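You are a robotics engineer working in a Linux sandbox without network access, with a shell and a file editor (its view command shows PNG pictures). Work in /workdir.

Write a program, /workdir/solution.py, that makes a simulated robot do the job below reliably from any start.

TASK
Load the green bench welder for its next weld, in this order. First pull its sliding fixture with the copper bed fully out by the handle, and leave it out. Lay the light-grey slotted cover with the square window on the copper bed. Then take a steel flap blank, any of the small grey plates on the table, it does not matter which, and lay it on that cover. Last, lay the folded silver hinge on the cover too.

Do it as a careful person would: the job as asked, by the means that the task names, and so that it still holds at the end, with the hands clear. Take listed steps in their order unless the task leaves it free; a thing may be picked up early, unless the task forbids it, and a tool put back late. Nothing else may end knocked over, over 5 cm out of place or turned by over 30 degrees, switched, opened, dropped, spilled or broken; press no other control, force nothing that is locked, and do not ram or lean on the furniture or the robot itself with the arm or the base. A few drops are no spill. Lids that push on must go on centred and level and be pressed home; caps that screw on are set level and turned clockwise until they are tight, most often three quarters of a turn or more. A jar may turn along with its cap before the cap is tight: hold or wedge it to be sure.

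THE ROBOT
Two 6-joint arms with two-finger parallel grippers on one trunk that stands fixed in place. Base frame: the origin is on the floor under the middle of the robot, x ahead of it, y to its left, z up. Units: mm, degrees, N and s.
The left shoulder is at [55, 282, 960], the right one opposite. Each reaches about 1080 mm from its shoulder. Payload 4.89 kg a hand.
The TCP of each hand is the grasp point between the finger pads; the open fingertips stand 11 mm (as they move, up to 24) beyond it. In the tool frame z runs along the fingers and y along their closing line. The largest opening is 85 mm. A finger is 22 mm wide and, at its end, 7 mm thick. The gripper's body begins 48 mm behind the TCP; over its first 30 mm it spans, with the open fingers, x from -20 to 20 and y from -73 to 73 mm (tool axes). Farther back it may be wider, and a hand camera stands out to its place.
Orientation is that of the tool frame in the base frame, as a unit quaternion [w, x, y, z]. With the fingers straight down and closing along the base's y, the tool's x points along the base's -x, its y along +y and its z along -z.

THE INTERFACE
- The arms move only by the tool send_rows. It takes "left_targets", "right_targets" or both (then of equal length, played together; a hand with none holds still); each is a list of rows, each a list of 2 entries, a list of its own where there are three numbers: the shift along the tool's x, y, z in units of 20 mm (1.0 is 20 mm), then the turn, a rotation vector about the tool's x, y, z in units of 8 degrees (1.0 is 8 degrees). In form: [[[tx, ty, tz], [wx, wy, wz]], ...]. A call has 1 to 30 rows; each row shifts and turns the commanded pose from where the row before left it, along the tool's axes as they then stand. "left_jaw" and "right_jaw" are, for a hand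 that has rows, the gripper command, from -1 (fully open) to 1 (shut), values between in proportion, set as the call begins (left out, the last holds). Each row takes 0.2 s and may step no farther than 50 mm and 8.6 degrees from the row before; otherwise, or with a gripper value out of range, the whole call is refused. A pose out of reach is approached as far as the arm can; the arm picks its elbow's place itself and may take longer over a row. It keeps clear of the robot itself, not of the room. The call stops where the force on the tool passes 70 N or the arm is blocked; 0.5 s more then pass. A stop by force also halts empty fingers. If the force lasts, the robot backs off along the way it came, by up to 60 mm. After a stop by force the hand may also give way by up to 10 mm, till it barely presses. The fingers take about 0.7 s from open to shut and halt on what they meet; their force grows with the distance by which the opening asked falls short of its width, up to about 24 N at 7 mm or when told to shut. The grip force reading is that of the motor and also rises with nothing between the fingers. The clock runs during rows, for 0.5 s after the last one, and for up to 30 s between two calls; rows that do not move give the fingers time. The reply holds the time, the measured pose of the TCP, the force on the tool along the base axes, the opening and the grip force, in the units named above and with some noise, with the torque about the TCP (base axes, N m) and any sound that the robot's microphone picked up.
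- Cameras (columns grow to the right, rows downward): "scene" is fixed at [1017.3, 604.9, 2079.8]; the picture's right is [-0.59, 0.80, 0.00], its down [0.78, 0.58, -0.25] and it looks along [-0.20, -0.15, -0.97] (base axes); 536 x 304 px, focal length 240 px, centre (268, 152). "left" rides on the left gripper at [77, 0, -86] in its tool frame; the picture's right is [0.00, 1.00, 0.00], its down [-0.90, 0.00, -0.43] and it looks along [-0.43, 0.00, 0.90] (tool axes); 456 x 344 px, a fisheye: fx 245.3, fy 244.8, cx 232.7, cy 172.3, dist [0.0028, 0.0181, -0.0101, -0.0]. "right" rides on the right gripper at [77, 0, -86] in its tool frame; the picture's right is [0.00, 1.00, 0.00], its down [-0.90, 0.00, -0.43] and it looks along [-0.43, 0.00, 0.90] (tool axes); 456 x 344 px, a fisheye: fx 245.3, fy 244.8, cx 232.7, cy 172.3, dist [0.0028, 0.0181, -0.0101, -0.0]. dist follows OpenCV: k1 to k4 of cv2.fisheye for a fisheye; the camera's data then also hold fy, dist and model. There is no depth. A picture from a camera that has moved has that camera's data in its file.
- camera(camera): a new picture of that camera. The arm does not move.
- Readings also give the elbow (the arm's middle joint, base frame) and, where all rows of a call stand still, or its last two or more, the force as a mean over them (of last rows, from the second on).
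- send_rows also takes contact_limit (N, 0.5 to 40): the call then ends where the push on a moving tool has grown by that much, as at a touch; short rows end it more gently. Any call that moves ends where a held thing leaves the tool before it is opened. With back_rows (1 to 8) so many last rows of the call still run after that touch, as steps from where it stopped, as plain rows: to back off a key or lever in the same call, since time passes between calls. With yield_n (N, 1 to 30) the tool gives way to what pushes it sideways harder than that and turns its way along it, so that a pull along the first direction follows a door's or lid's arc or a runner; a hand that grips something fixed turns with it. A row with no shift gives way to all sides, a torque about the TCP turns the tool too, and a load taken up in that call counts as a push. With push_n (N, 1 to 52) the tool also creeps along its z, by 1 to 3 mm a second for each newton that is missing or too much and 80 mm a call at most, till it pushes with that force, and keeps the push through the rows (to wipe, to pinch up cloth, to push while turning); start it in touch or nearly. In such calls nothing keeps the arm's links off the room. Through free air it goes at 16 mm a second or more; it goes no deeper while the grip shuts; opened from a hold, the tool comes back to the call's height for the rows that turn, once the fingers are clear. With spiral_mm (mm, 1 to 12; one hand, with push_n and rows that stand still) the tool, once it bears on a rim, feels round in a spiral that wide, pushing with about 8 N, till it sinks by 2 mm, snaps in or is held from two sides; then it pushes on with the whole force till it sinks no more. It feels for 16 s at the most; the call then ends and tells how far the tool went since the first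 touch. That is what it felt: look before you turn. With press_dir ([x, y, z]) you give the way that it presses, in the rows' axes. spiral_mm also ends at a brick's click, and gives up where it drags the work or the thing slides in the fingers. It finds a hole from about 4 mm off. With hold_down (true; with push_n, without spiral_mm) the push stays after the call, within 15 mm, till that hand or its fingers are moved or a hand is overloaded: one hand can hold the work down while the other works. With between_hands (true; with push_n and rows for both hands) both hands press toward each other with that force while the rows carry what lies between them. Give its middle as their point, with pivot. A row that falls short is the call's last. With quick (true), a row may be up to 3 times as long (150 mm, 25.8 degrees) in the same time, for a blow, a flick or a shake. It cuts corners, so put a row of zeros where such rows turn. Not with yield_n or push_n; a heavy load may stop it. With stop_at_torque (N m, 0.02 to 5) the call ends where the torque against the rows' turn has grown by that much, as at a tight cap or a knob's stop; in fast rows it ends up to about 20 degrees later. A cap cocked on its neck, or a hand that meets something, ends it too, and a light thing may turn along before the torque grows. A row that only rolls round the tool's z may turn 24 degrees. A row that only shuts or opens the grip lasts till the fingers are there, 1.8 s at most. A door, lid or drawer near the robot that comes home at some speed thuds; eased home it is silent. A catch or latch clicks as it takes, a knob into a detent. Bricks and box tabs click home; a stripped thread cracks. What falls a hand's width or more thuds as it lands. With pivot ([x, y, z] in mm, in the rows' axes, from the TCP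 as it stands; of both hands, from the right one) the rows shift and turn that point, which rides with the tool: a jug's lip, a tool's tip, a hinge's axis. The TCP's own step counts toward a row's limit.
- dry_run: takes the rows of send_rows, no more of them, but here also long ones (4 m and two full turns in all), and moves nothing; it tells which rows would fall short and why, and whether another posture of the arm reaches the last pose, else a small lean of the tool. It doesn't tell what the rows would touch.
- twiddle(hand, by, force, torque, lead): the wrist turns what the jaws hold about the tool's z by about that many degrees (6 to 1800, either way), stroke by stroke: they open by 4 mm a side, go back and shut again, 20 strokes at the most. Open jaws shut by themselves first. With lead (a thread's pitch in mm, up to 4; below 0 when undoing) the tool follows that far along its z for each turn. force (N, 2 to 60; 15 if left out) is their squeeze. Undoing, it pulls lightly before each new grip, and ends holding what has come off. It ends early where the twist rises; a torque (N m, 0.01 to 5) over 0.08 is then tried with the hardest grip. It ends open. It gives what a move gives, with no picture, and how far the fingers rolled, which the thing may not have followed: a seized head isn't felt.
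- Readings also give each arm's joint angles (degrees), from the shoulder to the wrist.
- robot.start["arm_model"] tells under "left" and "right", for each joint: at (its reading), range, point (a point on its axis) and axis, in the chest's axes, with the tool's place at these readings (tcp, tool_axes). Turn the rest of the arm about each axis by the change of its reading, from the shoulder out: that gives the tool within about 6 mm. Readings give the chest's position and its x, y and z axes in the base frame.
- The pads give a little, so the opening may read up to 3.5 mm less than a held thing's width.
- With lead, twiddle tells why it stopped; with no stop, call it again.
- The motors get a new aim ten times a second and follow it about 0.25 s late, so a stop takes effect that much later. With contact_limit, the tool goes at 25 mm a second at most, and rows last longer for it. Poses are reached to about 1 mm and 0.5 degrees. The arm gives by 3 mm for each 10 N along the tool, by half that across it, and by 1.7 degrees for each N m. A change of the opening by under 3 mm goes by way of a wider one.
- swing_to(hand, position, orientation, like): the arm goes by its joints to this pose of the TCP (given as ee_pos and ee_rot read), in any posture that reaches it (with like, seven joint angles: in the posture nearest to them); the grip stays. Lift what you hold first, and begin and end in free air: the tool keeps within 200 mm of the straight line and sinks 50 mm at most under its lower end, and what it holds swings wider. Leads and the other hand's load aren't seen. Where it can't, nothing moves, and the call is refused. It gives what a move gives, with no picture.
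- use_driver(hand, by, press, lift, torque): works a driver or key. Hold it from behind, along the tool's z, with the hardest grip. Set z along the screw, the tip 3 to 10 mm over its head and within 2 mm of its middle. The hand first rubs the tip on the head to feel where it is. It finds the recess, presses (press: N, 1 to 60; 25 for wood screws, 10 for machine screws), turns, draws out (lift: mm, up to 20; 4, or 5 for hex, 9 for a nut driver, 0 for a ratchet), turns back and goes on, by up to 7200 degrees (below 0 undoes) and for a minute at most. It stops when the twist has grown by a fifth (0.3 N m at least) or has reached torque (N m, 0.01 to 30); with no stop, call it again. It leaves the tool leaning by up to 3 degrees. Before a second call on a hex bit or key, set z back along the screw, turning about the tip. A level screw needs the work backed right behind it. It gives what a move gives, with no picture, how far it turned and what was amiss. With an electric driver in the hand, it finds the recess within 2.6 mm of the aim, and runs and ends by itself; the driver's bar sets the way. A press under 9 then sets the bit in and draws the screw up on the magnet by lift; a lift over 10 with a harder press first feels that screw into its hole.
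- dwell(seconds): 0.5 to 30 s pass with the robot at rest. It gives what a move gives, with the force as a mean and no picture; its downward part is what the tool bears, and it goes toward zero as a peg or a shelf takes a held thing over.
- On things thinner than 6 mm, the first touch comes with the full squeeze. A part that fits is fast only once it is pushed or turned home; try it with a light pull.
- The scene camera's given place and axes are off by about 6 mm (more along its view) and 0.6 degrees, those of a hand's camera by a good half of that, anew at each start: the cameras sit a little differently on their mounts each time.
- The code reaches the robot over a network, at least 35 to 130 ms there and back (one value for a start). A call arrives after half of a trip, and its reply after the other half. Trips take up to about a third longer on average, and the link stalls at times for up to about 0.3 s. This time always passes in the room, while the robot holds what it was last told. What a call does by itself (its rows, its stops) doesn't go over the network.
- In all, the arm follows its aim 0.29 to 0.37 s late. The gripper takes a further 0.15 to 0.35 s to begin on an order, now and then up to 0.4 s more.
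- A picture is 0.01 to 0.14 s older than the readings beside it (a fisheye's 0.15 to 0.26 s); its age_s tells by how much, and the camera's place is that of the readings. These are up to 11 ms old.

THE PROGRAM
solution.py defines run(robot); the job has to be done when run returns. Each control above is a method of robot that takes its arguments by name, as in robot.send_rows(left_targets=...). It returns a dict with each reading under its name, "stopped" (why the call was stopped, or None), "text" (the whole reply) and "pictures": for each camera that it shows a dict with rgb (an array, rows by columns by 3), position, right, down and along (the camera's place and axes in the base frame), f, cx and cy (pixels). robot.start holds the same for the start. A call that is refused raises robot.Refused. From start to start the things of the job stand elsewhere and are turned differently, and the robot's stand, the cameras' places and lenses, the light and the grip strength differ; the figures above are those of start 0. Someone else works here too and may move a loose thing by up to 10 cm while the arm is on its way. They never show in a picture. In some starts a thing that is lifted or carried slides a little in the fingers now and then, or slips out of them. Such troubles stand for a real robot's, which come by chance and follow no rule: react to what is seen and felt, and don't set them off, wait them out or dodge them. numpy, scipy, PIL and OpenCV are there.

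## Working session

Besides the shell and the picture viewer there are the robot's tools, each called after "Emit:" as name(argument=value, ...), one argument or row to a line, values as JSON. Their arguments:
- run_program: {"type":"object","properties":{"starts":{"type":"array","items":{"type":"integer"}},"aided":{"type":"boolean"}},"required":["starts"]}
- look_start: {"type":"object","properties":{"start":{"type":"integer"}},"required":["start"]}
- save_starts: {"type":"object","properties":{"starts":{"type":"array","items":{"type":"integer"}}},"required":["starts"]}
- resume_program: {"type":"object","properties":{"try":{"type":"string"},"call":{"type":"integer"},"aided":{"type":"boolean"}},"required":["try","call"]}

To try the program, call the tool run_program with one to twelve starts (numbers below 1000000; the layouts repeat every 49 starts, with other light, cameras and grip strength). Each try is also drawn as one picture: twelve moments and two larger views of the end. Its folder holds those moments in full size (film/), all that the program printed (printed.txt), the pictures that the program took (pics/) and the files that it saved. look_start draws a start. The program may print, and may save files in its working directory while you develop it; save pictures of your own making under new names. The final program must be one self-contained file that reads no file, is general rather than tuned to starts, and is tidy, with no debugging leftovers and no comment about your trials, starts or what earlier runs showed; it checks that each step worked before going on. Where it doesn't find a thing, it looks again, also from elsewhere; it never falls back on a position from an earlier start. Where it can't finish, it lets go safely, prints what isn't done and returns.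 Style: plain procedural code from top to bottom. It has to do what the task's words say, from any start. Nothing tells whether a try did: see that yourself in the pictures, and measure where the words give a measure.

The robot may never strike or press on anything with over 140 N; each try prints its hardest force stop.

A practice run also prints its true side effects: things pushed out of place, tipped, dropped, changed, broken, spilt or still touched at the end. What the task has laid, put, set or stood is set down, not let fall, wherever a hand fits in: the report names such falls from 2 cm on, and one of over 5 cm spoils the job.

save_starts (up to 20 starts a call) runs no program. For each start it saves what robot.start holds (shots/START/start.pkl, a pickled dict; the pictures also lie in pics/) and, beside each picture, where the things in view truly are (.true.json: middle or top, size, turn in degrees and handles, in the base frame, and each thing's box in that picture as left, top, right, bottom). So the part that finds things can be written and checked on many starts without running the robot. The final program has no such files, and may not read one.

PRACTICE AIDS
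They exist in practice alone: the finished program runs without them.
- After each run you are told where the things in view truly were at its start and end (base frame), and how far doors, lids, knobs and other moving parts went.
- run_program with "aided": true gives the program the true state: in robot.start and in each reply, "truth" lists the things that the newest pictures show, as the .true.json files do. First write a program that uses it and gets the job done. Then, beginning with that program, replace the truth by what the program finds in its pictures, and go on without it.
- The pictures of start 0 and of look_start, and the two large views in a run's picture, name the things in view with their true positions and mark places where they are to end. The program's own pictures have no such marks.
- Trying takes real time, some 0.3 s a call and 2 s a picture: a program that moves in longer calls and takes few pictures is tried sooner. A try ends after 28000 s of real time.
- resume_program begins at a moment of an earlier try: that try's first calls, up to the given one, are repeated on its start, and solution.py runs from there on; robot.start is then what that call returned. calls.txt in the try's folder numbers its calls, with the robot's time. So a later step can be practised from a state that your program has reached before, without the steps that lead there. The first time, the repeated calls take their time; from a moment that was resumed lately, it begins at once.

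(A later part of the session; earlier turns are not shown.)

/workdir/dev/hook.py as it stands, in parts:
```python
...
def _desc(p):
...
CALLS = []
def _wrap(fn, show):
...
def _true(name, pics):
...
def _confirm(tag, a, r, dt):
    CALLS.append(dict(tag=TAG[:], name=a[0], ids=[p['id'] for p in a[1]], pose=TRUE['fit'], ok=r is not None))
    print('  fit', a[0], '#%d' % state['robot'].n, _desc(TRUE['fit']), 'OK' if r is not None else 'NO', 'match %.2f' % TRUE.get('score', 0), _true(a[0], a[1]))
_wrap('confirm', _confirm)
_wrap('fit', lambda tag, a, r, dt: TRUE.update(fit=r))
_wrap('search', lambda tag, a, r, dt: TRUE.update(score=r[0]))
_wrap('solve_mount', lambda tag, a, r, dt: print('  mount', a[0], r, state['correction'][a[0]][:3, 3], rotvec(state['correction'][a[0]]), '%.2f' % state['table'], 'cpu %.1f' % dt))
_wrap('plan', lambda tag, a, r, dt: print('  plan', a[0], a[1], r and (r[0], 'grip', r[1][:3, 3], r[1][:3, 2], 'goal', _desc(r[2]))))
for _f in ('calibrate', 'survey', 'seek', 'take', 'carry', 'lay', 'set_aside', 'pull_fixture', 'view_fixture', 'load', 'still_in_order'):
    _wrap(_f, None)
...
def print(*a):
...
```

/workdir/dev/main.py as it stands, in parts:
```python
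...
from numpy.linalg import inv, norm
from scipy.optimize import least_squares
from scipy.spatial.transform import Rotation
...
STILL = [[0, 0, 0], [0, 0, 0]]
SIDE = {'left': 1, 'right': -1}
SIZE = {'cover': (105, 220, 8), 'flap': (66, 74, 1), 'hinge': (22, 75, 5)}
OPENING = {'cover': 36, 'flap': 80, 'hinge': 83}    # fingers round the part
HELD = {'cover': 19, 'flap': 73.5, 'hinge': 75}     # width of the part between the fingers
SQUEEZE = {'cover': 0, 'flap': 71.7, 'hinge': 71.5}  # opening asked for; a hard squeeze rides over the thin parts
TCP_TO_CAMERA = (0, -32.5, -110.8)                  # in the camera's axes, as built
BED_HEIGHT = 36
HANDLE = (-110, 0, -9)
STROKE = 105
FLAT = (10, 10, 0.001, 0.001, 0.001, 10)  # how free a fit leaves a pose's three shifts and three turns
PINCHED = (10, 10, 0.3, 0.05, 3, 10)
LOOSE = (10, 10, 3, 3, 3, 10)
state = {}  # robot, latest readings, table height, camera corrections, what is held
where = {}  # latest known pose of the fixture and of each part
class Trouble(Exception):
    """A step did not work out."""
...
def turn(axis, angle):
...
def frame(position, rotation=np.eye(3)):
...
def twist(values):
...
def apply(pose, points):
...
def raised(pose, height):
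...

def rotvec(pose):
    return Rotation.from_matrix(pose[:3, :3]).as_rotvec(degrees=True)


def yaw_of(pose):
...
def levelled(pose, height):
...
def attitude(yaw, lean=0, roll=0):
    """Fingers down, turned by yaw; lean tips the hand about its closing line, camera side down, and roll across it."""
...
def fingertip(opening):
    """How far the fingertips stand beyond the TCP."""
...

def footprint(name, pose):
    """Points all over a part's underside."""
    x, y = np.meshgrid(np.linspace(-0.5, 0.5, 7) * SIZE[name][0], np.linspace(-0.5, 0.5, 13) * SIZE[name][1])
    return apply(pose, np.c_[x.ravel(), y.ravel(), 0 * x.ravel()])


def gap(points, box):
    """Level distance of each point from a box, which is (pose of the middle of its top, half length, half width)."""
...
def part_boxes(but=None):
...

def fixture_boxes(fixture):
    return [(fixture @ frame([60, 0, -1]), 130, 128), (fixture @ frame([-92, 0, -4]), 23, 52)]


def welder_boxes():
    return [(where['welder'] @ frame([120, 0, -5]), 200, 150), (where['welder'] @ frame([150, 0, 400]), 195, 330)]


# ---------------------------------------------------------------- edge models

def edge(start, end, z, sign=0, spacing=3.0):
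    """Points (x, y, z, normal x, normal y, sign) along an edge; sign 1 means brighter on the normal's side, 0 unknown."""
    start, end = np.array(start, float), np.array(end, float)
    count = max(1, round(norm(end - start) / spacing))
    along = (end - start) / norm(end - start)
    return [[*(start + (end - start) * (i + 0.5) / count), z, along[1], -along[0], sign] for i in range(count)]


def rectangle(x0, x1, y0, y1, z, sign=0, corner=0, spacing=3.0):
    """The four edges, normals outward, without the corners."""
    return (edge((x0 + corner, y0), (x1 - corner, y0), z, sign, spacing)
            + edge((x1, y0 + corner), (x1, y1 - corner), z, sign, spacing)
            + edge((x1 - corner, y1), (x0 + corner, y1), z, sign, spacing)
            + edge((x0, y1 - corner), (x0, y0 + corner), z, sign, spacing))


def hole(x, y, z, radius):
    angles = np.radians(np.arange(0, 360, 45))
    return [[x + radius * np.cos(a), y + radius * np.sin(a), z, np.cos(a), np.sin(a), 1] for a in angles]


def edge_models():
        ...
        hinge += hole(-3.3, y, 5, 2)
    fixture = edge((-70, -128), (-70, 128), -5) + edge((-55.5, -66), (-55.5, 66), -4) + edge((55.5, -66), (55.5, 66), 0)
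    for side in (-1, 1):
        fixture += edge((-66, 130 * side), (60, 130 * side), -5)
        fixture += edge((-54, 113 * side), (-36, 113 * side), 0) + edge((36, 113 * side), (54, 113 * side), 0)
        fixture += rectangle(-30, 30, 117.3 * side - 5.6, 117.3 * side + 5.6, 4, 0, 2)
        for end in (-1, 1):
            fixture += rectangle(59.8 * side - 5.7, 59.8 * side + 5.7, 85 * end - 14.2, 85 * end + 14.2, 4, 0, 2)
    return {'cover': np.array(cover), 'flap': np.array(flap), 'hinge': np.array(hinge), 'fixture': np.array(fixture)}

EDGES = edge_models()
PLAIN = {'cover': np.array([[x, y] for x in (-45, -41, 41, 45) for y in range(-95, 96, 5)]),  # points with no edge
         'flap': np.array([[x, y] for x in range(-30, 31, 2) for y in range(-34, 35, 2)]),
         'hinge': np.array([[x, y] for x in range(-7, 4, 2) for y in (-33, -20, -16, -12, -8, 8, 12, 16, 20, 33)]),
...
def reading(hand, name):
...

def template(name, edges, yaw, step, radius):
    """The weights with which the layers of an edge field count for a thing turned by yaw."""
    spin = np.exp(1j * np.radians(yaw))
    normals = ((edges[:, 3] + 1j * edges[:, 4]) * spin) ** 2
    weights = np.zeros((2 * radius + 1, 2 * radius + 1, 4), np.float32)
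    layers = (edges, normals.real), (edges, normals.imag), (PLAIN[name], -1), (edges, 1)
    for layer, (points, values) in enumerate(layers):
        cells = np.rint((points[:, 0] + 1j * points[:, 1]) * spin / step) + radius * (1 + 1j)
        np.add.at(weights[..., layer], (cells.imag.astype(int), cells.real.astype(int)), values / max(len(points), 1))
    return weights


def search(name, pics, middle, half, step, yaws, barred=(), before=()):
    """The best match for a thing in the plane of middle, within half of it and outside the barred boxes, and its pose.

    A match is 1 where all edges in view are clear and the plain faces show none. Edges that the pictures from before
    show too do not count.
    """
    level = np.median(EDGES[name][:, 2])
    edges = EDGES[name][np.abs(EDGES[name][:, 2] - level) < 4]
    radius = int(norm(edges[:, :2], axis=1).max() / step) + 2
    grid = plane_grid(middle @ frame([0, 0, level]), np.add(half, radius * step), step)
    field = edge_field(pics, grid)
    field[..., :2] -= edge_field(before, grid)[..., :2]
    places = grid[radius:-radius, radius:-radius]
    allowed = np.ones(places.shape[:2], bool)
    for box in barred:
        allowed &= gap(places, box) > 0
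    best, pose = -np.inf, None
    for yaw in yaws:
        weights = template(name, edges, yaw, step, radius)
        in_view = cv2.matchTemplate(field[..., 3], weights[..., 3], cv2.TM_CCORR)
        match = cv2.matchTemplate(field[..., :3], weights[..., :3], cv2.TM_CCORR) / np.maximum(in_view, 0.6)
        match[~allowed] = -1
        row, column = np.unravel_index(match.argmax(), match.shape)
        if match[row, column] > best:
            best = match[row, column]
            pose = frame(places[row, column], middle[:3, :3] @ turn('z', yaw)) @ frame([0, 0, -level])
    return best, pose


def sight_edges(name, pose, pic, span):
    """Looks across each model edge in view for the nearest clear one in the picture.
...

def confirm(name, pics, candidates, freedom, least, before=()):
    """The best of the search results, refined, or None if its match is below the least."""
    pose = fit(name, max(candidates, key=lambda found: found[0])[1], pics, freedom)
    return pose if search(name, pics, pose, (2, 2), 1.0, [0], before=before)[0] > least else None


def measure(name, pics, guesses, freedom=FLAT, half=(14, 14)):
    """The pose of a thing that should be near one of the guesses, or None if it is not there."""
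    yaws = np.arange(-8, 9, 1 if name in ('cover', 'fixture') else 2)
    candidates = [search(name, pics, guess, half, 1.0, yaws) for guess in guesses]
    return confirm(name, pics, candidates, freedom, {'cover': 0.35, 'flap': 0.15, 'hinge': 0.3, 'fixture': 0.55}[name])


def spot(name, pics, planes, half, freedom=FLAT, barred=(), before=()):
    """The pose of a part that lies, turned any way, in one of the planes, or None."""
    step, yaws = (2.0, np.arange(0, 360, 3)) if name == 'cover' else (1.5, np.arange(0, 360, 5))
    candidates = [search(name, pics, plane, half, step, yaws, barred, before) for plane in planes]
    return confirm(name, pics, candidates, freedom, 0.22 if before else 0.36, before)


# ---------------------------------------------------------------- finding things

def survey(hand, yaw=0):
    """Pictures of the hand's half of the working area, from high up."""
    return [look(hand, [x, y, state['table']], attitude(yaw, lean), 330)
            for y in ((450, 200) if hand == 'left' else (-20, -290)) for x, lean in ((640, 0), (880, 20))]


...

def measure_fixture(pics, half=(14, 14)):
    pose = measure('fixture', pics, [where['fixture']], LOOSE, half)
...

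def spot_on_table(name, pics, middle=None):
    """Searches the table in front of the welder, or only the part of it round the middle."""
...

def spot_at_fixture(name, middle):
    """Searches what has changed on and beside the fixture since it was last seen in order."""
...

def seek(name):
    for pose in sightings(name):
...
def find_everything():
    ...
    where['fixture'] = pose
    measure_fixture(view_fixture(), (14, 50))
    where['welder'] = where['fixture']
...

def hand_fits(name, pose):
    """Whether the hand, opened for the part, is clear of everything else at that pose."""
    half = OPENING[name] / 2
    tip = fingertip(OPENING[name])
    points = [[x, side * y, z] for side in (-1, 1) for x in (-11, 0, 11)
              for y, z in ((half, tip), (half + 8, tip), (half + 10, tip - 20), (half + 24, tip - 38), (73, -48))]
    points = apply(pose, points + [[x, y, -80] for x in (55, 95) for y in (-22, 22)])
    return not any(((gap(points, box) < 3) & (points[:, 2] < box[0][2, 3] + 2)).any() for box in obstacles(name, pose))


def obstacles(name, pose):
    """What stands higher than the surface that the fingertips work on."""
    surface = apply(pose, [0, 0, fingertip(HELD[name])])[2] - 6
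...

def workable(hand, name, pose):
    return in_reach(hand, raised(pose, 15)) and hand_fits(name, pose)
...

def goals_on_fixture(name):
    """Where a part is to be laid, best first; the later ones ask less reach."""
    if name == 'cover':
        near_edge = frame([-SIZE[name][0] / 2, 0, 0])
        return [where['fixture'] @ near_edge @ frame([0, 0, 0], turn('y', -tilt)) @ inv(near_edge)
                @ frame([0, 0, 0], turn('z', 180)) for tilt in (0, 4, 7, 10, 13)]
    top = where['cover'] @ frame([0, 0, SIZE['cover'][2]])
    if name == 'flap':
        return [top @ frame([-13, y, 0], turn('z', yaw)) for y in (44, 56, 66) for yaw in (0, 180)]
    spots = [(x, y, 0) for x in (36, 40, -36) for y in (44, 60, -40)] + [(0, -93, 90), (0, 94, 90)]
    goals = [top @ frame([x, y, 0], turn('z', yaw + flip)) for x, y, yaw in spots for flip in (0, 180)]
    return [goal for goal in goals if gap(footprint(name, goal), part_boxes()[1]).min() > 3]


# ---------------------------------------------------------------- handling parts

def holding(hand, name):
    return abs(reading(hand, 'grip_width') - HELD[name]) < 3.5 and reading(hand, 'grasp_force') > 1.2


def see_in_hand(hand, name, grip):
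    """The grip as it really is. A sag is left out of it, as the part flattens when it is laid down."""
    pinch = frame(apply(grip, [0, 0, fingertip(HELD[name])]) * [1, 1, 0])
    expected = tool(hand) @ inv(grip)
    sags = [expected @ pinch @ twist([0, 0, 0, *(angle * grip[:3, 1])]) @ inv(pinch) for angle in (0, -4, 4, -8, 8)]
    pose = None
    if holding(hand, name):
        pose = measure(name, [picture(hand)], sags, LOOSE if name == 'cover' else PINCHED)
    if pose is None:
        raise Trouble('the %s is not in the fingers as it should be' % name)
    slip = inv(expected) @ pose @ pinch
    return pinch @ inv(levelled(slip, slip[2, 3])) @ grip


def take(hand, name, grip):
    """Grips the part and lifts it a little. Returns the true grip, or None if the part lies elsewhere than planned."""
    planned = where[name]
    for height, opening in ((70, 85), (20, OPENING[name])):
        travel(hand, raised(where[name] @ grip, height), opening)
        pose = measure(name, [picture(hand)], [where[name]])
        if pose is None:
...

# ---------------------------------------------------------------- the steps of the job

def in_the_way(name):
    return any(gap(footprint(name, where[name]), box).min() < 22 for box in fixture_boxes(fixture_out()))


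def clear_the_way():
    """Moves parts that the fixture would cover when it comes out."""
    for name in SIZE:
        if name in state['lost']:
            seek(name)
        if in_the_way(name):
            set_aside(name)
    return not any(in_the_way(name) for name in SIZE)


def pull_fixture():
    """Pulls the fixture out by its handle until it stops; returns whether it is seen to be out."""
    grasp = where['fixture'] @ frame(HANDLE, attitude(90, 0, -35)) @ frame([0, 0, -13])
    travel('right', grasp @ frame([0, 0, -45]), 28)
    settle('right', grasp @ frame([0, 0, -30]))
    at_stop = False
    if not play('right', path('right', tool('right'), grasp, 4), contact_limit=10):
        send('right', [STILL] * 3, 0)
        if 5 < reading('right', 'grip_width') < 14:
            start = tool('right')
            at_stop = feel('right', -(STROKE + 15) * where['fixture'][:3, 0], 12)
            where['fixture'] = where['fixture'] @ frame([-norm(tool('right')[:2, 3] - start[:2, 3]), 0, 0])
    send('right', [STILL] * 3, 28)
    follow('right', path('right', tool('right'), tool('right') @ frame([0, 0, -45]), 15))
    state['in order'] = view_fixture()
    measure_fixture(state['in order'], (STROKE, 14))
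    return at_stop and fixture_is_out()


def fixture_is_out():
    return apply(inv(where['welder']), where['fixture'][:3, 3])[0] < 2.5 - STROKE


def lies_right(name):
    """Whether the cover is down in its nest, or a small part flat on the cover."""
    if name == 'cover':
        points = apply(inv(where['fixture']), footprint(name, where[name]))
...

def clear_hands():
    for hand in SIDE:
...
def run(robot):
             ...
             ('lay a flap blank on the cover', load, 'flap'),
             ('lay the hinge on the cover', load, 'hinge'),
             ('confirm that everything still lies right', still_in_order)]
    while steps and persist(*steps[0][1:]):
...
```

View /workdir/dev/a.png

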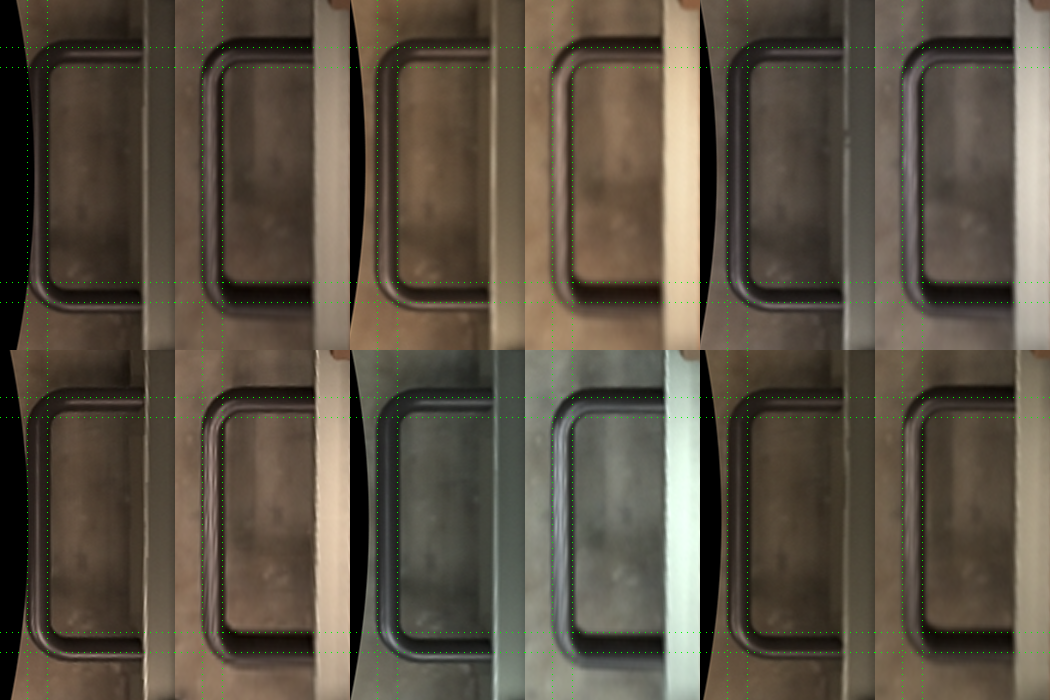

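```bash
cd /workdir && cp dev/main.py dev/main_v2.py && python3 - <<'EOF'
s=open('/workdir/dev/main.py').read()
a=s.index("    fixture = edge((-70, -128)"); b=s.index("    return {'cover': np.array(cover)")
s=s[:a]+'''    fixture = edge((-70, -128), (-70, 128), -5) + edge((-55.5, -66), (-55.5, 66), -4)
    fixture += edge((-113.7, -38), (-113.7, 38), -9, 0, 2) + edge((-105.3, -38), (-105.3, 38), -9, 0, 2)
    for side in (-1, 1):
        fixture += edge((-98, 45.5 * side), (-74, 45.5 * side), -9) + edge((-98, 54.3 * side), (-74, 54.3 * side), -9)
        fixture += edge((-66, 130 * side), (60, 130 * side), -5) + edge((-28, 122.9 * side), (28, 122.9 * side), 4)
        fixture += rectangle(-65.5, -54.1, 85 * side - 14.2, 85 * side + 14.2, 4, 0, 2, 2)
        fixture += edge((65.5, 73 * side), (65.5, 97 * side), 4, 0, 2)
'''+s[b:]
a=s.index("def template("); b=s.index("def sight_edges(")
s=s[:a]+'''def template(name, edges, yaw, step, radius):
    """The weights with which the layers of an edge field count for some edges of a thing turned by yaw."""
    spin = np.exp(1j * np.radians(yaw))
    normals = ((edges[:, 3] + 1j * edges[:, 4]) * spin) ** 2 / len(EDGES[name])
    weights = np.zeros((2 * radius + 1, 2 * radius + 1, 4), np.float32)
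    layers = ((edges, normals.real), (edges, normals.imag), (PLAIN[name], -1 / max(len(PLAIN[name]), 1)),
              (edges, 1 / len(EDGES[name])))
    for layer, (points, values) in enumerate(layers):
        cells = np.rint((points[:, 0] + 1j * points[:, 1]) * spin / step) + radius * (1 + 1j)
        np.add.at(weights[..., layer], (cells.imag.astype(int), cells.real.astype(int)), values)
    return weights


def search(name, pics, middle, half, step, yaws, barred=(), before=()):
    """The best match for a thing in the plane of middle, within half of it and outside the barred boxes, and its pose.

    A match is 1 where all edges in view are clear and the plain faces show none. Edges that the pictures from before
    show too do not count.
    """
    radius = int(norm(EDGES[name][:, :2], axis=1).max() / step) + 2
    ground = plane_grid(middle, np.add(half, radius * step), step)
    levels = []
    for level in np.unique(EDGES[name][:, 2] // 3):
        edges = EDGES[name][EDGES[name][:, 2] // 3 == level]
        grid = ground + middle[:3, 2] * np.median(edges[:, 2])
        field = edge_field(pics, grid)
        field[..., :2] -= edge_field(before, grid)[..., :2]
        levels.append((edges, field))
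    places = ground[radius:-radius, radius:-radius]
    allowed = np.ones(places.shape[:2], bool)
    for box in barred:
        allowed &= gap(places, box) > 0
    best, pose = -np.inf, None
    for yaw in yaws:
        total, in_view = 0, 0
        for edges, field in levels:
            weights = template(name, edges, yaw, step, radius)
            total += cv2.matchTemplate(field[..., :3], weights[..., :3], cv2.TM_CCORR)
            in_view += cv2.matchTemplate(field[..., 3], weights[..., 3], cv2.TM_CCORR)
        match = np.where(allowed, total / np.maximum(in_view, 0.6), -1)
        cell = np.unravel_index(match.argmax(), match.shape)
        if match[cell] > best:
            best, pose = match[cell], frame(places[cell], middle[:3, :3] @ turn('z', yaw))
    return best, pose


'''+s[b:]
open('/workdir/dev/main.py','w').write(s)
EOF
cat > dev/t26.py <<'EOF'
from off import *
import glob
for d in sorted(glob.glob('runs/011_*')+glob.glob('runs/012_*')):
    g=load_log(d)
    I=[k for k,e in enumerate(g['LOG']) if e['tag'].startswith('view_fixture')]
    out=[]
    if 1:
        J=[k for k in range(I[0])]; t=g['LOG'][I[0]]['truth']['fixture']['top']
        m,p=search('fixture',[g['pics'][k] for k in J],frame([1020,0,state['table']+36]),(150,300),2.0,np.arange(-20,21,2))
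        m2,_=search('fixture',[g['pics'][k] for k in J],frame([1020,0,state['table']+36]),(150,300),2.0,np.arange(-20,21,2),[(frame(t),6,6)])
        print(d[5:],'survey %.2f/%.2f'%(m,m2),p[:2,3]-t[:2],end=' | ')
    for a in list(range(0,len(I),2))[:6]:
        pics=[g['pics'][k] for k in I[a:a+2]]; t=np.array(g['LOG'][I[a]]['truth']['fixture']['top'])
        m,p=search('fixture',pics,frame(t+[3,2,0]),(40,14),1.0,np.arange(-3,4))
        m2,_=search('fixture',pics,frame(t+[3,2,0]),(40,14),1.0,np.arange(-3,4),[(frame(t),2.5,20)])
        p=fit('fixture',p,pics,LOOSE); e=p[:3,3]-t
        print('%.2f/%.2f (%.1f %.1f %.1f %.1f)'%(m,m2,*e,yaw_of(p)),end=' ')
    print()
EOF
python3 dev/t26.py
```

```text
011_start11 survey 0.65/0.54 [-2.  4.] | 0.81/0.66 (-0.7 0.2 0.4 0.4) 0.84/0.61 (0.2 -0.3 -0.4 0.5) 0.85/0.62 (0.1 -0.2 -0.1 0.6) 0.83/0.64 (0.2 -0.0 -0.3 0.5) 0.86/0.64 (0.3 -0.2 -0.4 0.5) 
011_start13 survey 0.63/0.54 [0. 0.] | 0.85/0.65 (-0.1 -0.5 0.4 -0.1) 0.79/0.57 (0.4 -0.1 -1.3 0.2) 0.81/0.59 (0.5 -0.0 -1.2 0.3) 0.82/0.59 (0.5 0.0 -1.3 0.3) 0.81/0.61 (0.4 -0.4 -1.0 0.3) 
011_start15 survey 0.69/0.57 [-2.  0.] | 0.84/0.64 (-0.5 -0.9 0.4 -0.2) 0.83/0.62 (-0.0 0.1 -0.9 -0.0) 0.84/0.65 (-0.1 -0.0 -1.0 0.0) 0.85/0.63 (-0.1 0.2 -0.8 -0.0) 0.85/0.62 (0.0 -0.0 -0.8 0.0) 
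011_start26 survey 0.68/0.57 [-2.  0.] | 0.86/0.65 (-0.3 -0.7 0.3 -0.1) 0.84/0.61 (0.1 -0.0 -0.2 -0.1) 0.85/0.62 (0.1 0.0 -0.3 -0.1) 0.86/0.63 (0.2 0.1 -0.4 -0.0) 0.86/0.62 (0.0 0.0 -0.3 -0.1) 
011_start27 survey 0.69/0.55 [-2.  2.] | 0.87/0.64 (0.0 -0.1 0.0 0.3) 0.83/0.60 (0.1 -0.3 0.0 0.2) 0.86/0.63 (-0.2 -0.5 0.2 0.3) 0.86/0.63 (0.0 -0.4 0.1 0.4) 0.87/0.63 (0.0 -0.5 0.0 0.4) 
011_start3 survey 0.63/0.54 [-4.  0.] | 0.83/0.73 (0.3 -0.5 0.3 -0.1) 0.87/0.60 (-0.0 -0.4 -0.0 0.1) 0.87/0.62 (-0.0 -0.6 0.1 0.1) 0.86/0.61 (-0.2 -0.6 0.2 0.1) 0.87/0.61 (-0.1 -0.2 0.2 -0.0) 
011_start5 survey 0.67/0.53 [-2.  2.] | 0.84/0.65 (0.2 0.1 -0.5 0.3) 0.84/0.62 (0.2 -0.3 -0.8 0.5) 0.84/0.62 (0.3 -0.4 -0.6 0.4) 0.84/0.62 (0.2 -0.4 -0.7 0.4) 0.86/0.63 (0.1 -0.5 -0.5 0.5) 
011_start6 survey 0.66/0.53 [-2. -2.] | 0.84/0.66 (-0.3 0.2 0.5 -0.1) 0.80/0.60 (0.2 0.1 -1.2 0.2) 0.83/0.61 (0.1 -0.0 -1.1 0.1) 0.81/0.61 (0.2 0.2 -1.3 0.1) 0.83/0.61 (0.2 0.1 -1.2 0.2) 
012_start1 survey 0.66/0.55 [ 0. -2.] | 0.88/0.67 (-0.5 -0.2 0.3 0.1) 0.85/0.61 (-0.3 0.2 0.0 0.0) 0.86/0.62 (-0.2 -0.1 0.1 0.1) 0.86/0.64 (-0.4 0.1 -0.0 0.1) 0.87/0.64 (-0.5 0.0 -0.0 0.0) 0.87/0.62 (-0.2 -0.3 0.2 0.1) 
012_start2 survey 0.61/0.50 [ 0. -2.] | 0.86/0.69 (-0.8 -0.1 0.3 0.0) 0.85/0.68 (-0.7 -0.3 -0.6 0.1) 0.86/0.67 (-0.6 -0.5 -0.2 0.0) 0.86/0.68 (-0.6 -0.4 -0.2 0.0) 0.85/0.66 (-0.5 -0.5 -0.3 0.0) 0.86/0.68 (-0.8 -0.5 -0.3 0.0) 
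012_start4 survey 0.66/0.54 [ 0. -2.] | 0.87/0.64 (-0.3 -0.3 0.5 0.1) 0.86/0.61 (-0.2 -0.2 0.4 0.0) 0.87/0.63 (-0.0 -0.6 0.2 0.1) 0.72/0.59 (-0.2 -0.4 0.1 0.0) 0.87/0.67 (0.1 -0.4 -0.0 0.0) 0.86/0.64 (-0.1 -0.7 0.1 0.0) 
012_start7 survey 0.67/0.53 [ 0. -2.] | 0.86/0.66 (-0.3 0.3 0.5 0.1) 0.84/0.62 (-0.3 0.3 0.4 0.0) 0.85/0.63 (-0.2 0.1 0.1 0.0) 0.86/0.62 (-0.0 0.1 -0.3 0.1) 0.86/0.64 (-0.3 0.2 0.4 0.0) 0.86/0.63 (-0.2 0.1 0.2 -0.0) 
012_start8 survey 0.64/0.54 [0. 2.] | 0.87/0.66 (0.4 -0.5 -0.0 0.1) 0.84/0.62 (0.2 -0.3 -0.1 0.1) 0.86/0.65 (0.2 -0.1 -0.1 0.1) 0.86/0.65 (0.2 -0.1 -0.0 0.0) 0.86/0.63 (0.2 -0.5 -0.0 0.2) 0.87/0.70 (0.4 0.1 -0.1 0.0) 
012_start9 survey 0.69/0.53 [ 0. -2.] | 0.88/0.65 (-0.4 -0.2 0.7 -0.0) 0.87/0.62 (-0.3 -0.2 0.3 0.1) 0.86/0.62 (-0.4 -0.7 0.4 0.1) 0.86/0.63 (-0.1 -0.8 0.2 0.1) 0.87/0.62 (-0.1 -0.7 0.3 0.2) 0.86/0.64 (-0.2 -0.7 0.3 0.2) 
```

```bash
cd /workdir && python3 - <<'EOF'
s=open('/workdir/dev/main.py').read()
def rep(a,b,n=1):
    global s
    assert s.count(a)==n,(a,s.count(a))
    s=s.replace(a,b)
def cut(a,b,new):
    global s
    i=s.index(a); j=s.index(b,i) if b else len(s)
    s=s[:i]+new+s[j:]
rep("from scipy.optimize import least_squares","from scipy.optimize import least_squares, linprog")
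cut("OPENING = {","TCP_TO_CAMERA",'''OPENING = {'cover': 36, 'flap': 80, 'hinge': 83}     # fingers round the part
HELD = {'cover': 19, 'flap': 73.5, 'hinge': 75}      # width of the part between the fingers
SQUEEZE = {'cover': 0, 'flap': 70.5, 'hinge': 71.5}  # opening asked for; a hard squeeze rides over the thin parts
BEARING = {'cover': -2, 'flap': 4, 'hinge': 0}       # how far the hand goes on down once the fingertips touch
CLEARANCE = {'cover': 12, 'flap': 6, 'hinge': 6}     # under a carried part
ENTRY = {'cover': (-190, 0), 'flap': (-130, -110), 'hinge': (-105, -115)}  # from where it is carried onto the fixture
''')
cut("def footprint(","def gap(",'''def footprint(name, pose):
    """Points all over a part's underside."""
    x, y = np.meshgrid(*(np.linspace(-size / 2, size / 2, size // 6) for size in SIZE[name][:2]))
    return apply(pose, np.c_[x.ravel(), y.ravel(), 0 * x.ravel()])


''')
rep('''def rotvec(pose):''','''def tipped(pose, point, turns):
    """The pose turned by a rotation vector, in its own axes, about one of its points."""
    return pose @ frame(point) @ twist([0, 0, 0, *turns]) @ inv(frame(point))


def rotvec(pose):''')
cut("def fixture_boxes(","# ---------------------------------------------------------------- edge models",'''def fixture_boxes(fixture):
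    """The sliding plate, its handle, the bed and the blocks round the bed."""
    boxes = [(60, 0, -5, 130, 130), (-92, 0, -5, 22, 54), (0, 0, 0, 55, 113)]
    for side in (-1, 1):
        boxes += [(0, 117.3 * side, 5, 30, 5.6), (-59.8, 85 * side, 5, 5.7, 14.2), (59.8, 85 * side, 5, 5.7, 14.2)]
    return [(fixture @ frame(box[:3]), *box[3:]) for box in boxes]


def welder_boxes():
    return [(where['welder'] @ frame([120, 0, -5]), 200, 150), (where['welder'] @ frame([150, 0, 400]), 195, 330)]


def obstacles(but):
    """Boxes round everything on the table but one part."""
    return part_boxes(but) + fixture_boxes(where['fixture']) + welder_boxes()


def resting(name, pose):
    """The pose of a part that has come down at that place: as low as the things under it let its middle sink."""
    own, rest = footprint(name, np.eye(4)) + [0, 0, 1], levelled(pose, 0)
    for _ in range(2):
        points = footprint(name, rest)
        floor = np.max([np.where(gap(points, box) > 0, state['table'], box[0][2, 3])
                        for box in obstacles(name)[:-1]], axis=0)
        x, y, height = linprog([0, 0, 1], -own, -floor, bounds=[(-0.7, 0.7), (-0.7, 0.7), (None, None)]).x
        rest = tipped(levelled(pose, height), [0, 0, 0], np.degrees(np.arcsin([y, -x, 0])))
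    return rest


''')
cut("def confirm(","# ---------------------------------------------------------------- finding things",'''def confirm(name, pics, candidates, freedom, least, before=()):
    """Refines the best few search results; returns the best pose, or None if its match is below the least."""
    best = None
    for _, pose in sorted(candidates, key=lambda found: -found[0])[:4]:
        pose = fit(name, pose, pics, freedom)
        match = search(name, pics, pose, (2, 2), 1.0, [0], before=before)[0]
        if match > least:
            best, least = pose, match
    return best


def measure(name, pics, guesses, freedom=FLAT, half=(14, 14)):
    """The pose of a thing that should be near one of the guesses, or None if it is not there."""
    yaws = np.arange(-8, 9, 1 if name in ('cover', 'fixture') else 2)
    candidates = [search(name, pics, guess, half, 1.0, yaws) for guess in guesses]
    return confirm(name, pics, candidates, freedom, {'cover': 0.45, 'flap': 0.15, 'hinge': 0.3, 'fixture': 0.55}[name])


def spot(name, pics, planes, half, freedom=FLAT, barred=(), before=(), yaws=(-180, -90, 0, 90, 180)):
    """The pose of a part that lies in one of the planes, turned by any angle in the range of yaws, or None."""
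    step, pitch = (2.0, 3) if name == 'cover' else (1.5, 5)
    candidates = [search(name, pics, plane, half, step, np.arange(first, last, pitch), barred, before)
                  for plane in planes for first, last in zip(yaws, yaws[1:])]
    return confirm(name, pics, candidates, freedom, 0.22 if before else 0.36, before)


''')
cut("def measure_fixture(","def spot_on_table(",'''def measure_fixture(pics, half=(STROKE, 14)):
    pose = measure('fixture', pics, [where['fixture']], LOOSE, half)
    if pose is None:
        raise Trouble('the fixture is not where it was expected')
    where['fixture'] = levelled(pose, pose[2, 3])


''')
cut("def spot_at_fixture(","def seek(",'''def spot_at_fixture(name, turned):
    """Searches what has changed at the fixture for the part, turned that far at most, flat or leaning on something."""
    pics = view_fixture()
    measure_fixture(pics)
    last, shifts = where[name], np.arange(-80, 81, 16)
    pics += [look('right', [*last[:2, 3], state['table']], attitude(yaw, 20), 230) for yaw in (0, 60)]
    planes = [resting(name, frame([x, y, 0]) @ last) for x in shifts for y in shifts]
    return spot(name, pics, planes, (9, 9), LOOSE, before=state['in order'], yaws=(-turned, turned + 1))


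def sightings(name):
    """Looks for a part again and again: round where it last was, from several sides, then all over the table."""
    if name in where:
        last = where[name][:3, 3]
        at_fixture = state['in order'] and gap(footprint(name, where[name]), fixture_boxes(where['fixture'])[0]).min() < 70
        if at_fixture:
            yield spot_at_fixture(name, 20)
        hand = 'left' if last[1] > 120 else 'right'
        for yaw in (0, -50 * SIDE[hand]):
            yield spot_on_table(name, [look(hand, [*last[:2], state['table']], attitude(yaw, 15), 320)], last)
        if at_fixture:
            yield spot_at_fixture(name, 90)
    for yaw in (0, 40):
        yield spot_on_table(name, survey('left', yaw) + survey('right', yaw))


''')
rep("measure_fixture(view_fixture(), (14, 50))","measure_fixture(view_fixture(), (40, 50))")
cut("def hand_fits(","def workable(",'''def hand_fits(name, pose):
    """Whether the hand, opened for the part, is clear of everything else at that pose."""
    half = OPENING[name] / 2
    tip = fingertip(OPENING[name])
    points = [[x, side * y, z] for side in (-1, 1) for x in (-11, 0, 11)
              for y, z in ((half, tip), (half + 8, tip), (half + 10, tip - 20), (half + 24, tip - 38), (73, -48))]
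    points = apply(pose, points + [[x, y, -80] for x in (55, 95) for y in (-22, 22)])
    return points[:, 2].min() > state['table'] - 4 and not any(
        ((gap(points, box) < 3) & (points[:, 2] < box[0][2, 3] - 2)).any() for box in obstacles(name))


''')
cut("def goals_on_fixture(","# ---------------------------------------------------------------- the steps",'''def goals_on_fixture(name):
    """Where a part is to be laid, best first. The cover comes in with its far edge up, which also saves reach."""
    if name == 'cover':
        seated = where['fixture'] @ frame([0, 0, 0], turn('z', 180))
        return [tipped(seated, [SIZE[name][0] / 2, 0, 0], [0, tilt, 0]) for tilt in (4, 5.5, 7, 8.5, 10, 13)]
    top = where['cover'] @ frame([0, 0, SIZE['cover'][2]])
    if name == 'flap':
        return [top @ frame([-13, y, 0], turn('z', yaw)) for y in (44, 56, 66) for yaw in (0, 180)]
    spots = [(x, y, 0) for x in (36, 40, -36, -40) for y in (44, 60)] + [(41, -40, 0), (0, -94, 90), (0, 94, 90)]
    goals = [top @ frame([x, y, 0], turn('z', yaw + flip)) for x, y, yaw in spots for flip in (0, 180)]
    return [goal for goal in goals if gap(footprint(name, goal), part_boxes()[1]).min() > 3]


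# ---------------------------------------------------------------- handling parts

def holding(hand, name):
    return abs(reading(hand, 'grip_width') - HELD[name]) < 3.5 and reading(hand, 'grasp_force') > 1.2


def see_in_hand(hand, name, grip):
    """The grip as it really is: the part may have shifted between the fingers, or sagged about their closing line."""
    pinch = apply(grip, [0, 0, fingertip(HELD[name])]) * [1, 1, 0]
    sags = [tipped(tool(hand) @ inv(grip), pinch, angle * grip[:3, 1]) for angle in range(-16, 17, 4)]
    pose = None
    if holding(hand, name):
        pose = measure(name, [picture(hand)], sags, LOOSE if name == 'cover' else PINCHED)
    if pose is None:
        raise Trouble('the %s is not in the fingers as it should be' % name)
    grip = inv(pose) @ tool(hand)
    state['held'] = hand, name, grip
    return grip


def take(hand, name, grip):
    """Grips the part and lifts it a little. Returns the true grip, or None if the part lies elsewhere than planned."""
    planned = where[name]
    for height, opening in ((70, 85), (20, OPENING[name])):
        travel(hand, where[name] @ raised(grip, height), opening)
        pose = measure(name, [picture(hand)], [where[name]])
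        if pose is None:
            state['lost'].add(name)
            raise Trouble('the %s is not where it was' % name)
        where[name] = pose
        if norm(pose[:3, 3] - planned[:3, 3]) > 8:
            return None
    settle(hand, pose @ raised(grip, 10))
    state['held'] = hand, name, grip
    if not feel(hand, -16 * pose[:3, 2], 4):
        settle(hand, pose @ raised(grip, -1 - BEARING[name] / 2))
    elif (inv(pose) @ tool(hand))[2, 3] > grip[2, 3] + 2.5:
        raise Trouble('the fingers did not get down beside the %s' % name)
    else:
        follow(hand, [raised(tool(hand), -BEARING[name])] * 2)
    send(hand, [STILL] * 4, SQUEEZE[name])
    if not holding(hand, name):
        raise Trouble('the fingers missed the %s' % name)
    grip = inv(pose) @ tool(hand)
    follow(hand, path(hand, tool(hand), raised(tool(hand), 16 + BEARING[name]), 4))
    return see_in_hand(hand, name, grip)


def overhung(name, pose):
    """Whether the part is over or under something that stands higher than its lowest point."""
    underside = footprint(name, pose)
    return any(gap(underside, box).min() < 8 and box[0][2, 3] > underside[:, 2].min() for box in obstacles(name)[:-1])


def carry(hand, name, grip, goal):
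    """Carries the part to above its goal, only as high as it has to go, and onto the fixture from the front."""
    stops = [tool(hand)]
    while overhung(name, stops[-1] @ inv(grip)):
        stops.append(frame(-15 * where['fixture'][:3, 0]) @ stops[-1])
    drawn_out, route = stops[1:], stops[-1:]
    if goal[2, 3] > state['table'] + 20 > (route[0] @ inv(grip))[2, 3] - 20:
        route += path(hand, route[0], levelled(goal, 0) @ inv(frame([0, 0, 0])) @ grip, 25)[:0]
        entry = frame(apply(where['fixture'], [*ENTRY[name], 0]), turn('z', yaw_of(goal)))
        route += path(hand, route[0], entry @ grip, 25)
    route += path(hand, route[-1], goal @ grip, 20)
    for index, pose in enumerate(route):
        underside = footprint(name, pose @ inv(grip))
        tops = [box[0][2, 3] - max(0, gap(underside, box).min() - 20) for box in obstacles(name)[:-1]]
        route[index] = raised(pose, max(state['table'] + 10, *tops) + CLEARANCE[name] - underside[:, 2].min())
    follow(hand, drawn_out + path(hand, stops[-1], route[0], 10) + route[1:])


def line_up(hand, name, grip, goal):
    """Brings the part to just over its goal, by sight; returns the grip as last seen."""
    for _ in range(4):
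        grip = see_in_hand(hand, name, grip)
        error = inv(raised(goal, 10)) @ tool(hand) @ inv(grip)
        if norm(error[:3, 3]) < 1.5 and abs(yaw_of(error)) < (0.5 if name == 'cover' else 2):
            break
        settle(hand, raised(goal @ grip, 10))
    return grip


def lower(hand, name):
    if not feel(hand, [0, 0, -18], 3):
        raise Trouble('the %s did not come to rest' % name)


def draw_against_blocks(hand, direction):
    """Draws the cover from beside its place until it touches the blocks; with no touch, it goes back to its place."""
    if not feel(hand, 7 * direction, 4):
        follow(hand, [frame(-4.5 * direction) @ tool(hand)])


def seat_cover(hand, grip, goal):
    """Sets one near corner of the cover down inside the nest, and finds the end block and the near blocks by touch."""
    inward, leftward = where['fixture'][:3, 0], where['fixture'][:3, 1]
    corner = [SIZE['cover'][0] / 2, SIZE['cover'][1] / 2, 0]
    grip = line_up(hand, 'cover', grip, frame(2.5 * (inward + leftward)) @ tipped(goal, corner, [-2, 0, 0]))
    lower(hand, 'cover')
    draw_against_blocks(hand, -leftward)
    follow(hand, path(hand, tool(hand), raised(tipped(tool(hand) @ inv(grip), corner, [2, 0, 0]) @ grip, 1.5), 2))
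    lower(hand, 'cover')
    draw_against_blocks(hand, -inward)


def let_go():
    hand, name, grip = state['held']
    where[name] = tool(hand) @ inv(grip)
    send(hand, [STILL] * 3, OPENING[name] + 2)
    state['held'] = None
    follow(hand, path(hand, tool(hand), raised(tool(hand), 30), 10))


def put_down():
    """After a trouble: sets down whatever is still held, right where the hand is, and counts that part as lost."""
    if state['held']:
        hand, name, _ = state['held']
        state['lost'].add(name)
        if holding(hand, name):
            feel(hand, [0, 0, state['table'] - tool(hand)[2, 3]], 4)
        else:
            play(hand, path(hand, tool(hand), raised(tool(hand), 10), 5))
        let_go()


def move_part(name, hand, grip, goal):
    """Takes the part to the goal; returns False if the move has to be planned anew."""
    grip = take(hand, name, grip)
    if grip is None:
        return False
    carry(hand, name, grip, goal)
    if name == 'cover' and goal[2, 3] > state['table'] + 20:
        seat_cover(hand, grip, goal)
    else:
        line_up(hand, name, grip, goal)
        lower(hand, name)
    let_go()
    return True


def set_aside(name):
    """Moves the part to a free spot on the table."""
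    way = plan(name, ['right', 'left'], free_spots(name), False)
    if way is None:
        state['lost'].add(name)
        raise Trouble('no hand can get at the %s' % name)
    if move_part(name, *way):
        where[name] = levelled(where[name], state['table'])


''')
rep("""        route += path(hand, route[0], levelled(goal, 0) @ inv(frame([0, 0, 0])) @ grip, 25)[:0]
""","")
cut("def in_the_way(","def clear_hands(",'''def in_the_way(name):
    return not lies_right(name) and any(gap(footprint(name, where[name]), box).min() < 22
                                        for box in fixture_boxes(fixture_out()))


def clear_the_way():
    """Moves parts that the fixture would cover when it comes out."""
    for name in SIZE:
        if name in state['lost']:
            seek(name)
        if in_the_way(name):
            set_aside(name)
    return not any(in_the_way(name) for name in SIZE)


def pull_fixture():
    """Pulls the fixture out by its handle until it stops; returns whether it is seen to be out."""
    start, riding = where['fixture'], [name for name in SIZE if lies_right(name)]
    grasp = start @ frame(HANDLE, attitude(90, 0, -35)) @ frame([0, 0, -13])
    travel('right', grasp @ frame([0, 0, -45]), 28)
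    settle('right', grasp @ frame([0, 0, -30]))
    at_stop = False
    if not play('right', path('right', tool('right'), grasp, 4), contact_limit=10):
        send('right', [STILL] * 3, 0)
        if 5 < reading('right', 'grip_width') < 14:
            at_stop = feel('right', -(STROKE + 15) * start[:3, 0], 12)
            where['fixture'] = start @ frame([-norm(tool('right')[:2, 3] - grasp[:2, 3]), 0, 0])
    send('right', [STILL] * 3, 28)
    follow('right', path('right', tool('right'), tool('right') @ frame([0, 0, -45]), 15))
    state['in order'] = view_fixture()
    measure_fixture(state['in order'])
    for name in riding:
        where[name] = where['fixture'] @ inv(start) @ where[name]
    return at_stop and fixture_is_out()


def fixture_is_out():
    return apply(inv(where['welder']), where['fixture'][:3, 3])[0] < 2 - STROKE


def lies_right(name):
    """Whether the cover is down in its nest, or a small part flat on the cover and clear of the other."""
    points = footprint(name, where[name])
    if name == 'cover':
        return (np.abs(apply(inv(where['fixture']), points)).max(0) < [56, 114, 2.5]).all()
    if name == 'hinge' and gap(points, part_boxes()[1]).min() == 0:
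        return False
    top = where['cover'] @ frame([0, 0, SIZE['cover'][2]])
    return lies_right('cover') and (np.abs(apply(inv(top), points)).max(0) < [55, 112, 3]).all()


def check(name, pics):
    """Measures a part where it was laid; returns whether it lies right."""
    if name == 'cover':
        pose = measure(name, pics, [levelled(where[name], where['fixture'][2, 3])], LOOSE)
    else:
        pose = measure(name, pics, [levelled(where[name], where['cover'][2, 3] + SIZE['cover'][2])])
    if pose is None:
        state['lost'].add(name)
        return False
    where[name] = pose
    if not lies_right(name):
        return False
    where[name] = levelled(pose, pose[2, 3])
    return True


def load(name):
    """One go at laying the part on the fixture; returns whether it is seen to lie there, with the fixture still out."""
    if name in state['lost']:
        seek(name)
    if not lies_right(name):
        if not (fixture_is_out() or (clear_the_way() and pull_fixture())):
            return False
        way = plan(name, ['right'], goals_on_fixture(name), True)
        if way is None:
            set_aside(name)
        if way is None or not move_part(name, *way):
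            return False
    pics = view_fixture()
    measure_fixture(pics)
    if not check(name, pics):
        return False
    state['in order'] = pics
    return fixture_is_out() or pull_fixture()


''')
rep("""             ('lay the hinge on the cover', load, 'hinge'),
             ('confirm that everything still lies right', still_in_order)]""","""             ('lay the hinge on the cover', load, 'hinge'),
             ('confirm that the flap blank still lies on the cover', load, 'flap')]""")
open('/workdir/dev/main.py','w').write(s)
h=open('/workdir/dev/hook.py').read()
h=h.replace("'lay', ","'line_up', 'seat_cover', 'spot_at_fixture', ").replace(", 'still_in_order'","")
h=h.replace("""    CALLS.append(dict(tag=TAG[:], name=a[0], ids=[p['id'] for p in a[1]], pose=TRUE['fit'], ok=r is not None))
    print('  fit', a[0], '#%d' % state['robot'].n, _desc(TRUE['fit']), 'OK' if r is not None else 'NO', 'match %.2f' % TRUE.get('score', 0), _true(a[0], a[1]))""",
"""    m, p = max(FITS, key=lambda f: f[0]); del FITS[:]
    CALLS.append(dict(tag=TAG[:], name=a[0], ids=[p['id'] for p in a[1]], pose=p, ok=r is not None))
    print('  fit', a[0], '#%d' % state['robot'].n, _desc(p), 'OK' if r is not None else 'NO', 'match %.2f' % m, _true(a[0], a[1]))
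FITS = []""")
h=h.replace("_wrap('fit', lambda tag, a, r, dt: TRUE.update(fit=r))\n","").replace("_wrap('search', lambda tag, a, r, dt: TRUE.update(score=r[0]))","_wrap('search', lambda tag, a, r, dt: FITS.append((r[0], a[2])) if tuple(a[3]) == (2, 2) else None)")
open('/workdir/dev/hook.py','w').write(h)
EOF
grep -n "def carry" -A 20 dev/main.py; cat dev/main.py dev/hook.py > solution.py; python3 -c "import solution"
```

```text
778:def carry(hand, name, grip, goal):
779-    """Carries the part to above its goal, only as high as it has to go, and onto the fixture from the front."""
780-    stops = [tool(hand)]
781-    while overhung(name, stops[-1] @ inv(grip)):
782-        stops.append(frame(-15 * where['fixture'][:3, 0]) @ stops[-1])
783-    drawn_out, route = stops[1:], stops[-1:]
784-    if goal[2, 3] > state['table'] + 20 > (route[0] @ inv(grip))[2, 3] - 20:
785-        entry = frame(apply(where['fixture'], [*ENTRY[name], 0]), turn('z', yaw_of(goal)))
786-        route += path(hand, route[0], entry @ grip, 25)
787-    route += path(hand, route[-1], goal @ grip, 20)
788-    for index, pose in enumerate(route):
789-        underside = footprint(name, pose @ inv(grip))
790-        tops = [box[0][2, 3] - max(0, gap(underside, box).min() - 20) for box in obstacles(name)[:-1]]
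791-        route[index] = raised(pose, max(state['table'] + 10, *tops) + CLEARANCE[name] - underside[:, 2].min())
792-    follow(hand, drawn_out + path(hand, stops[-1], route[0], 10) + route[1:])
793-
794-
795-def line_up(hand, name, grip, goal):
796-    """Brings the part to just over its goal, by sight; returns the grip as last seen."""
797-    for _ in range(4):
798-        grip = see_in_hand(hand, name, grip)
```

```bash
cd /workdir && python3 - <<'EOF'
s=open('/workdir/dev/main.py').read()
s=s.replace("""        error = inv(raised(goal, 10)) @ tool(hand) @ inv(grip)""","""        error = inv(raised(goal, CLEARANCE[name])) @ tool(hand) @ inv(grip)""").replace("settle(hand, raised(goal @ grip, 10))\n    return grip","settle(hand, raised(goal @ grip, CLEARANCE[name]))\n    return grip")
open('/workdir/dev/main.py','w').write(s)
EOF
cat dev/main.py dev/hook.py > solution.py
```

```text
(no output)
```

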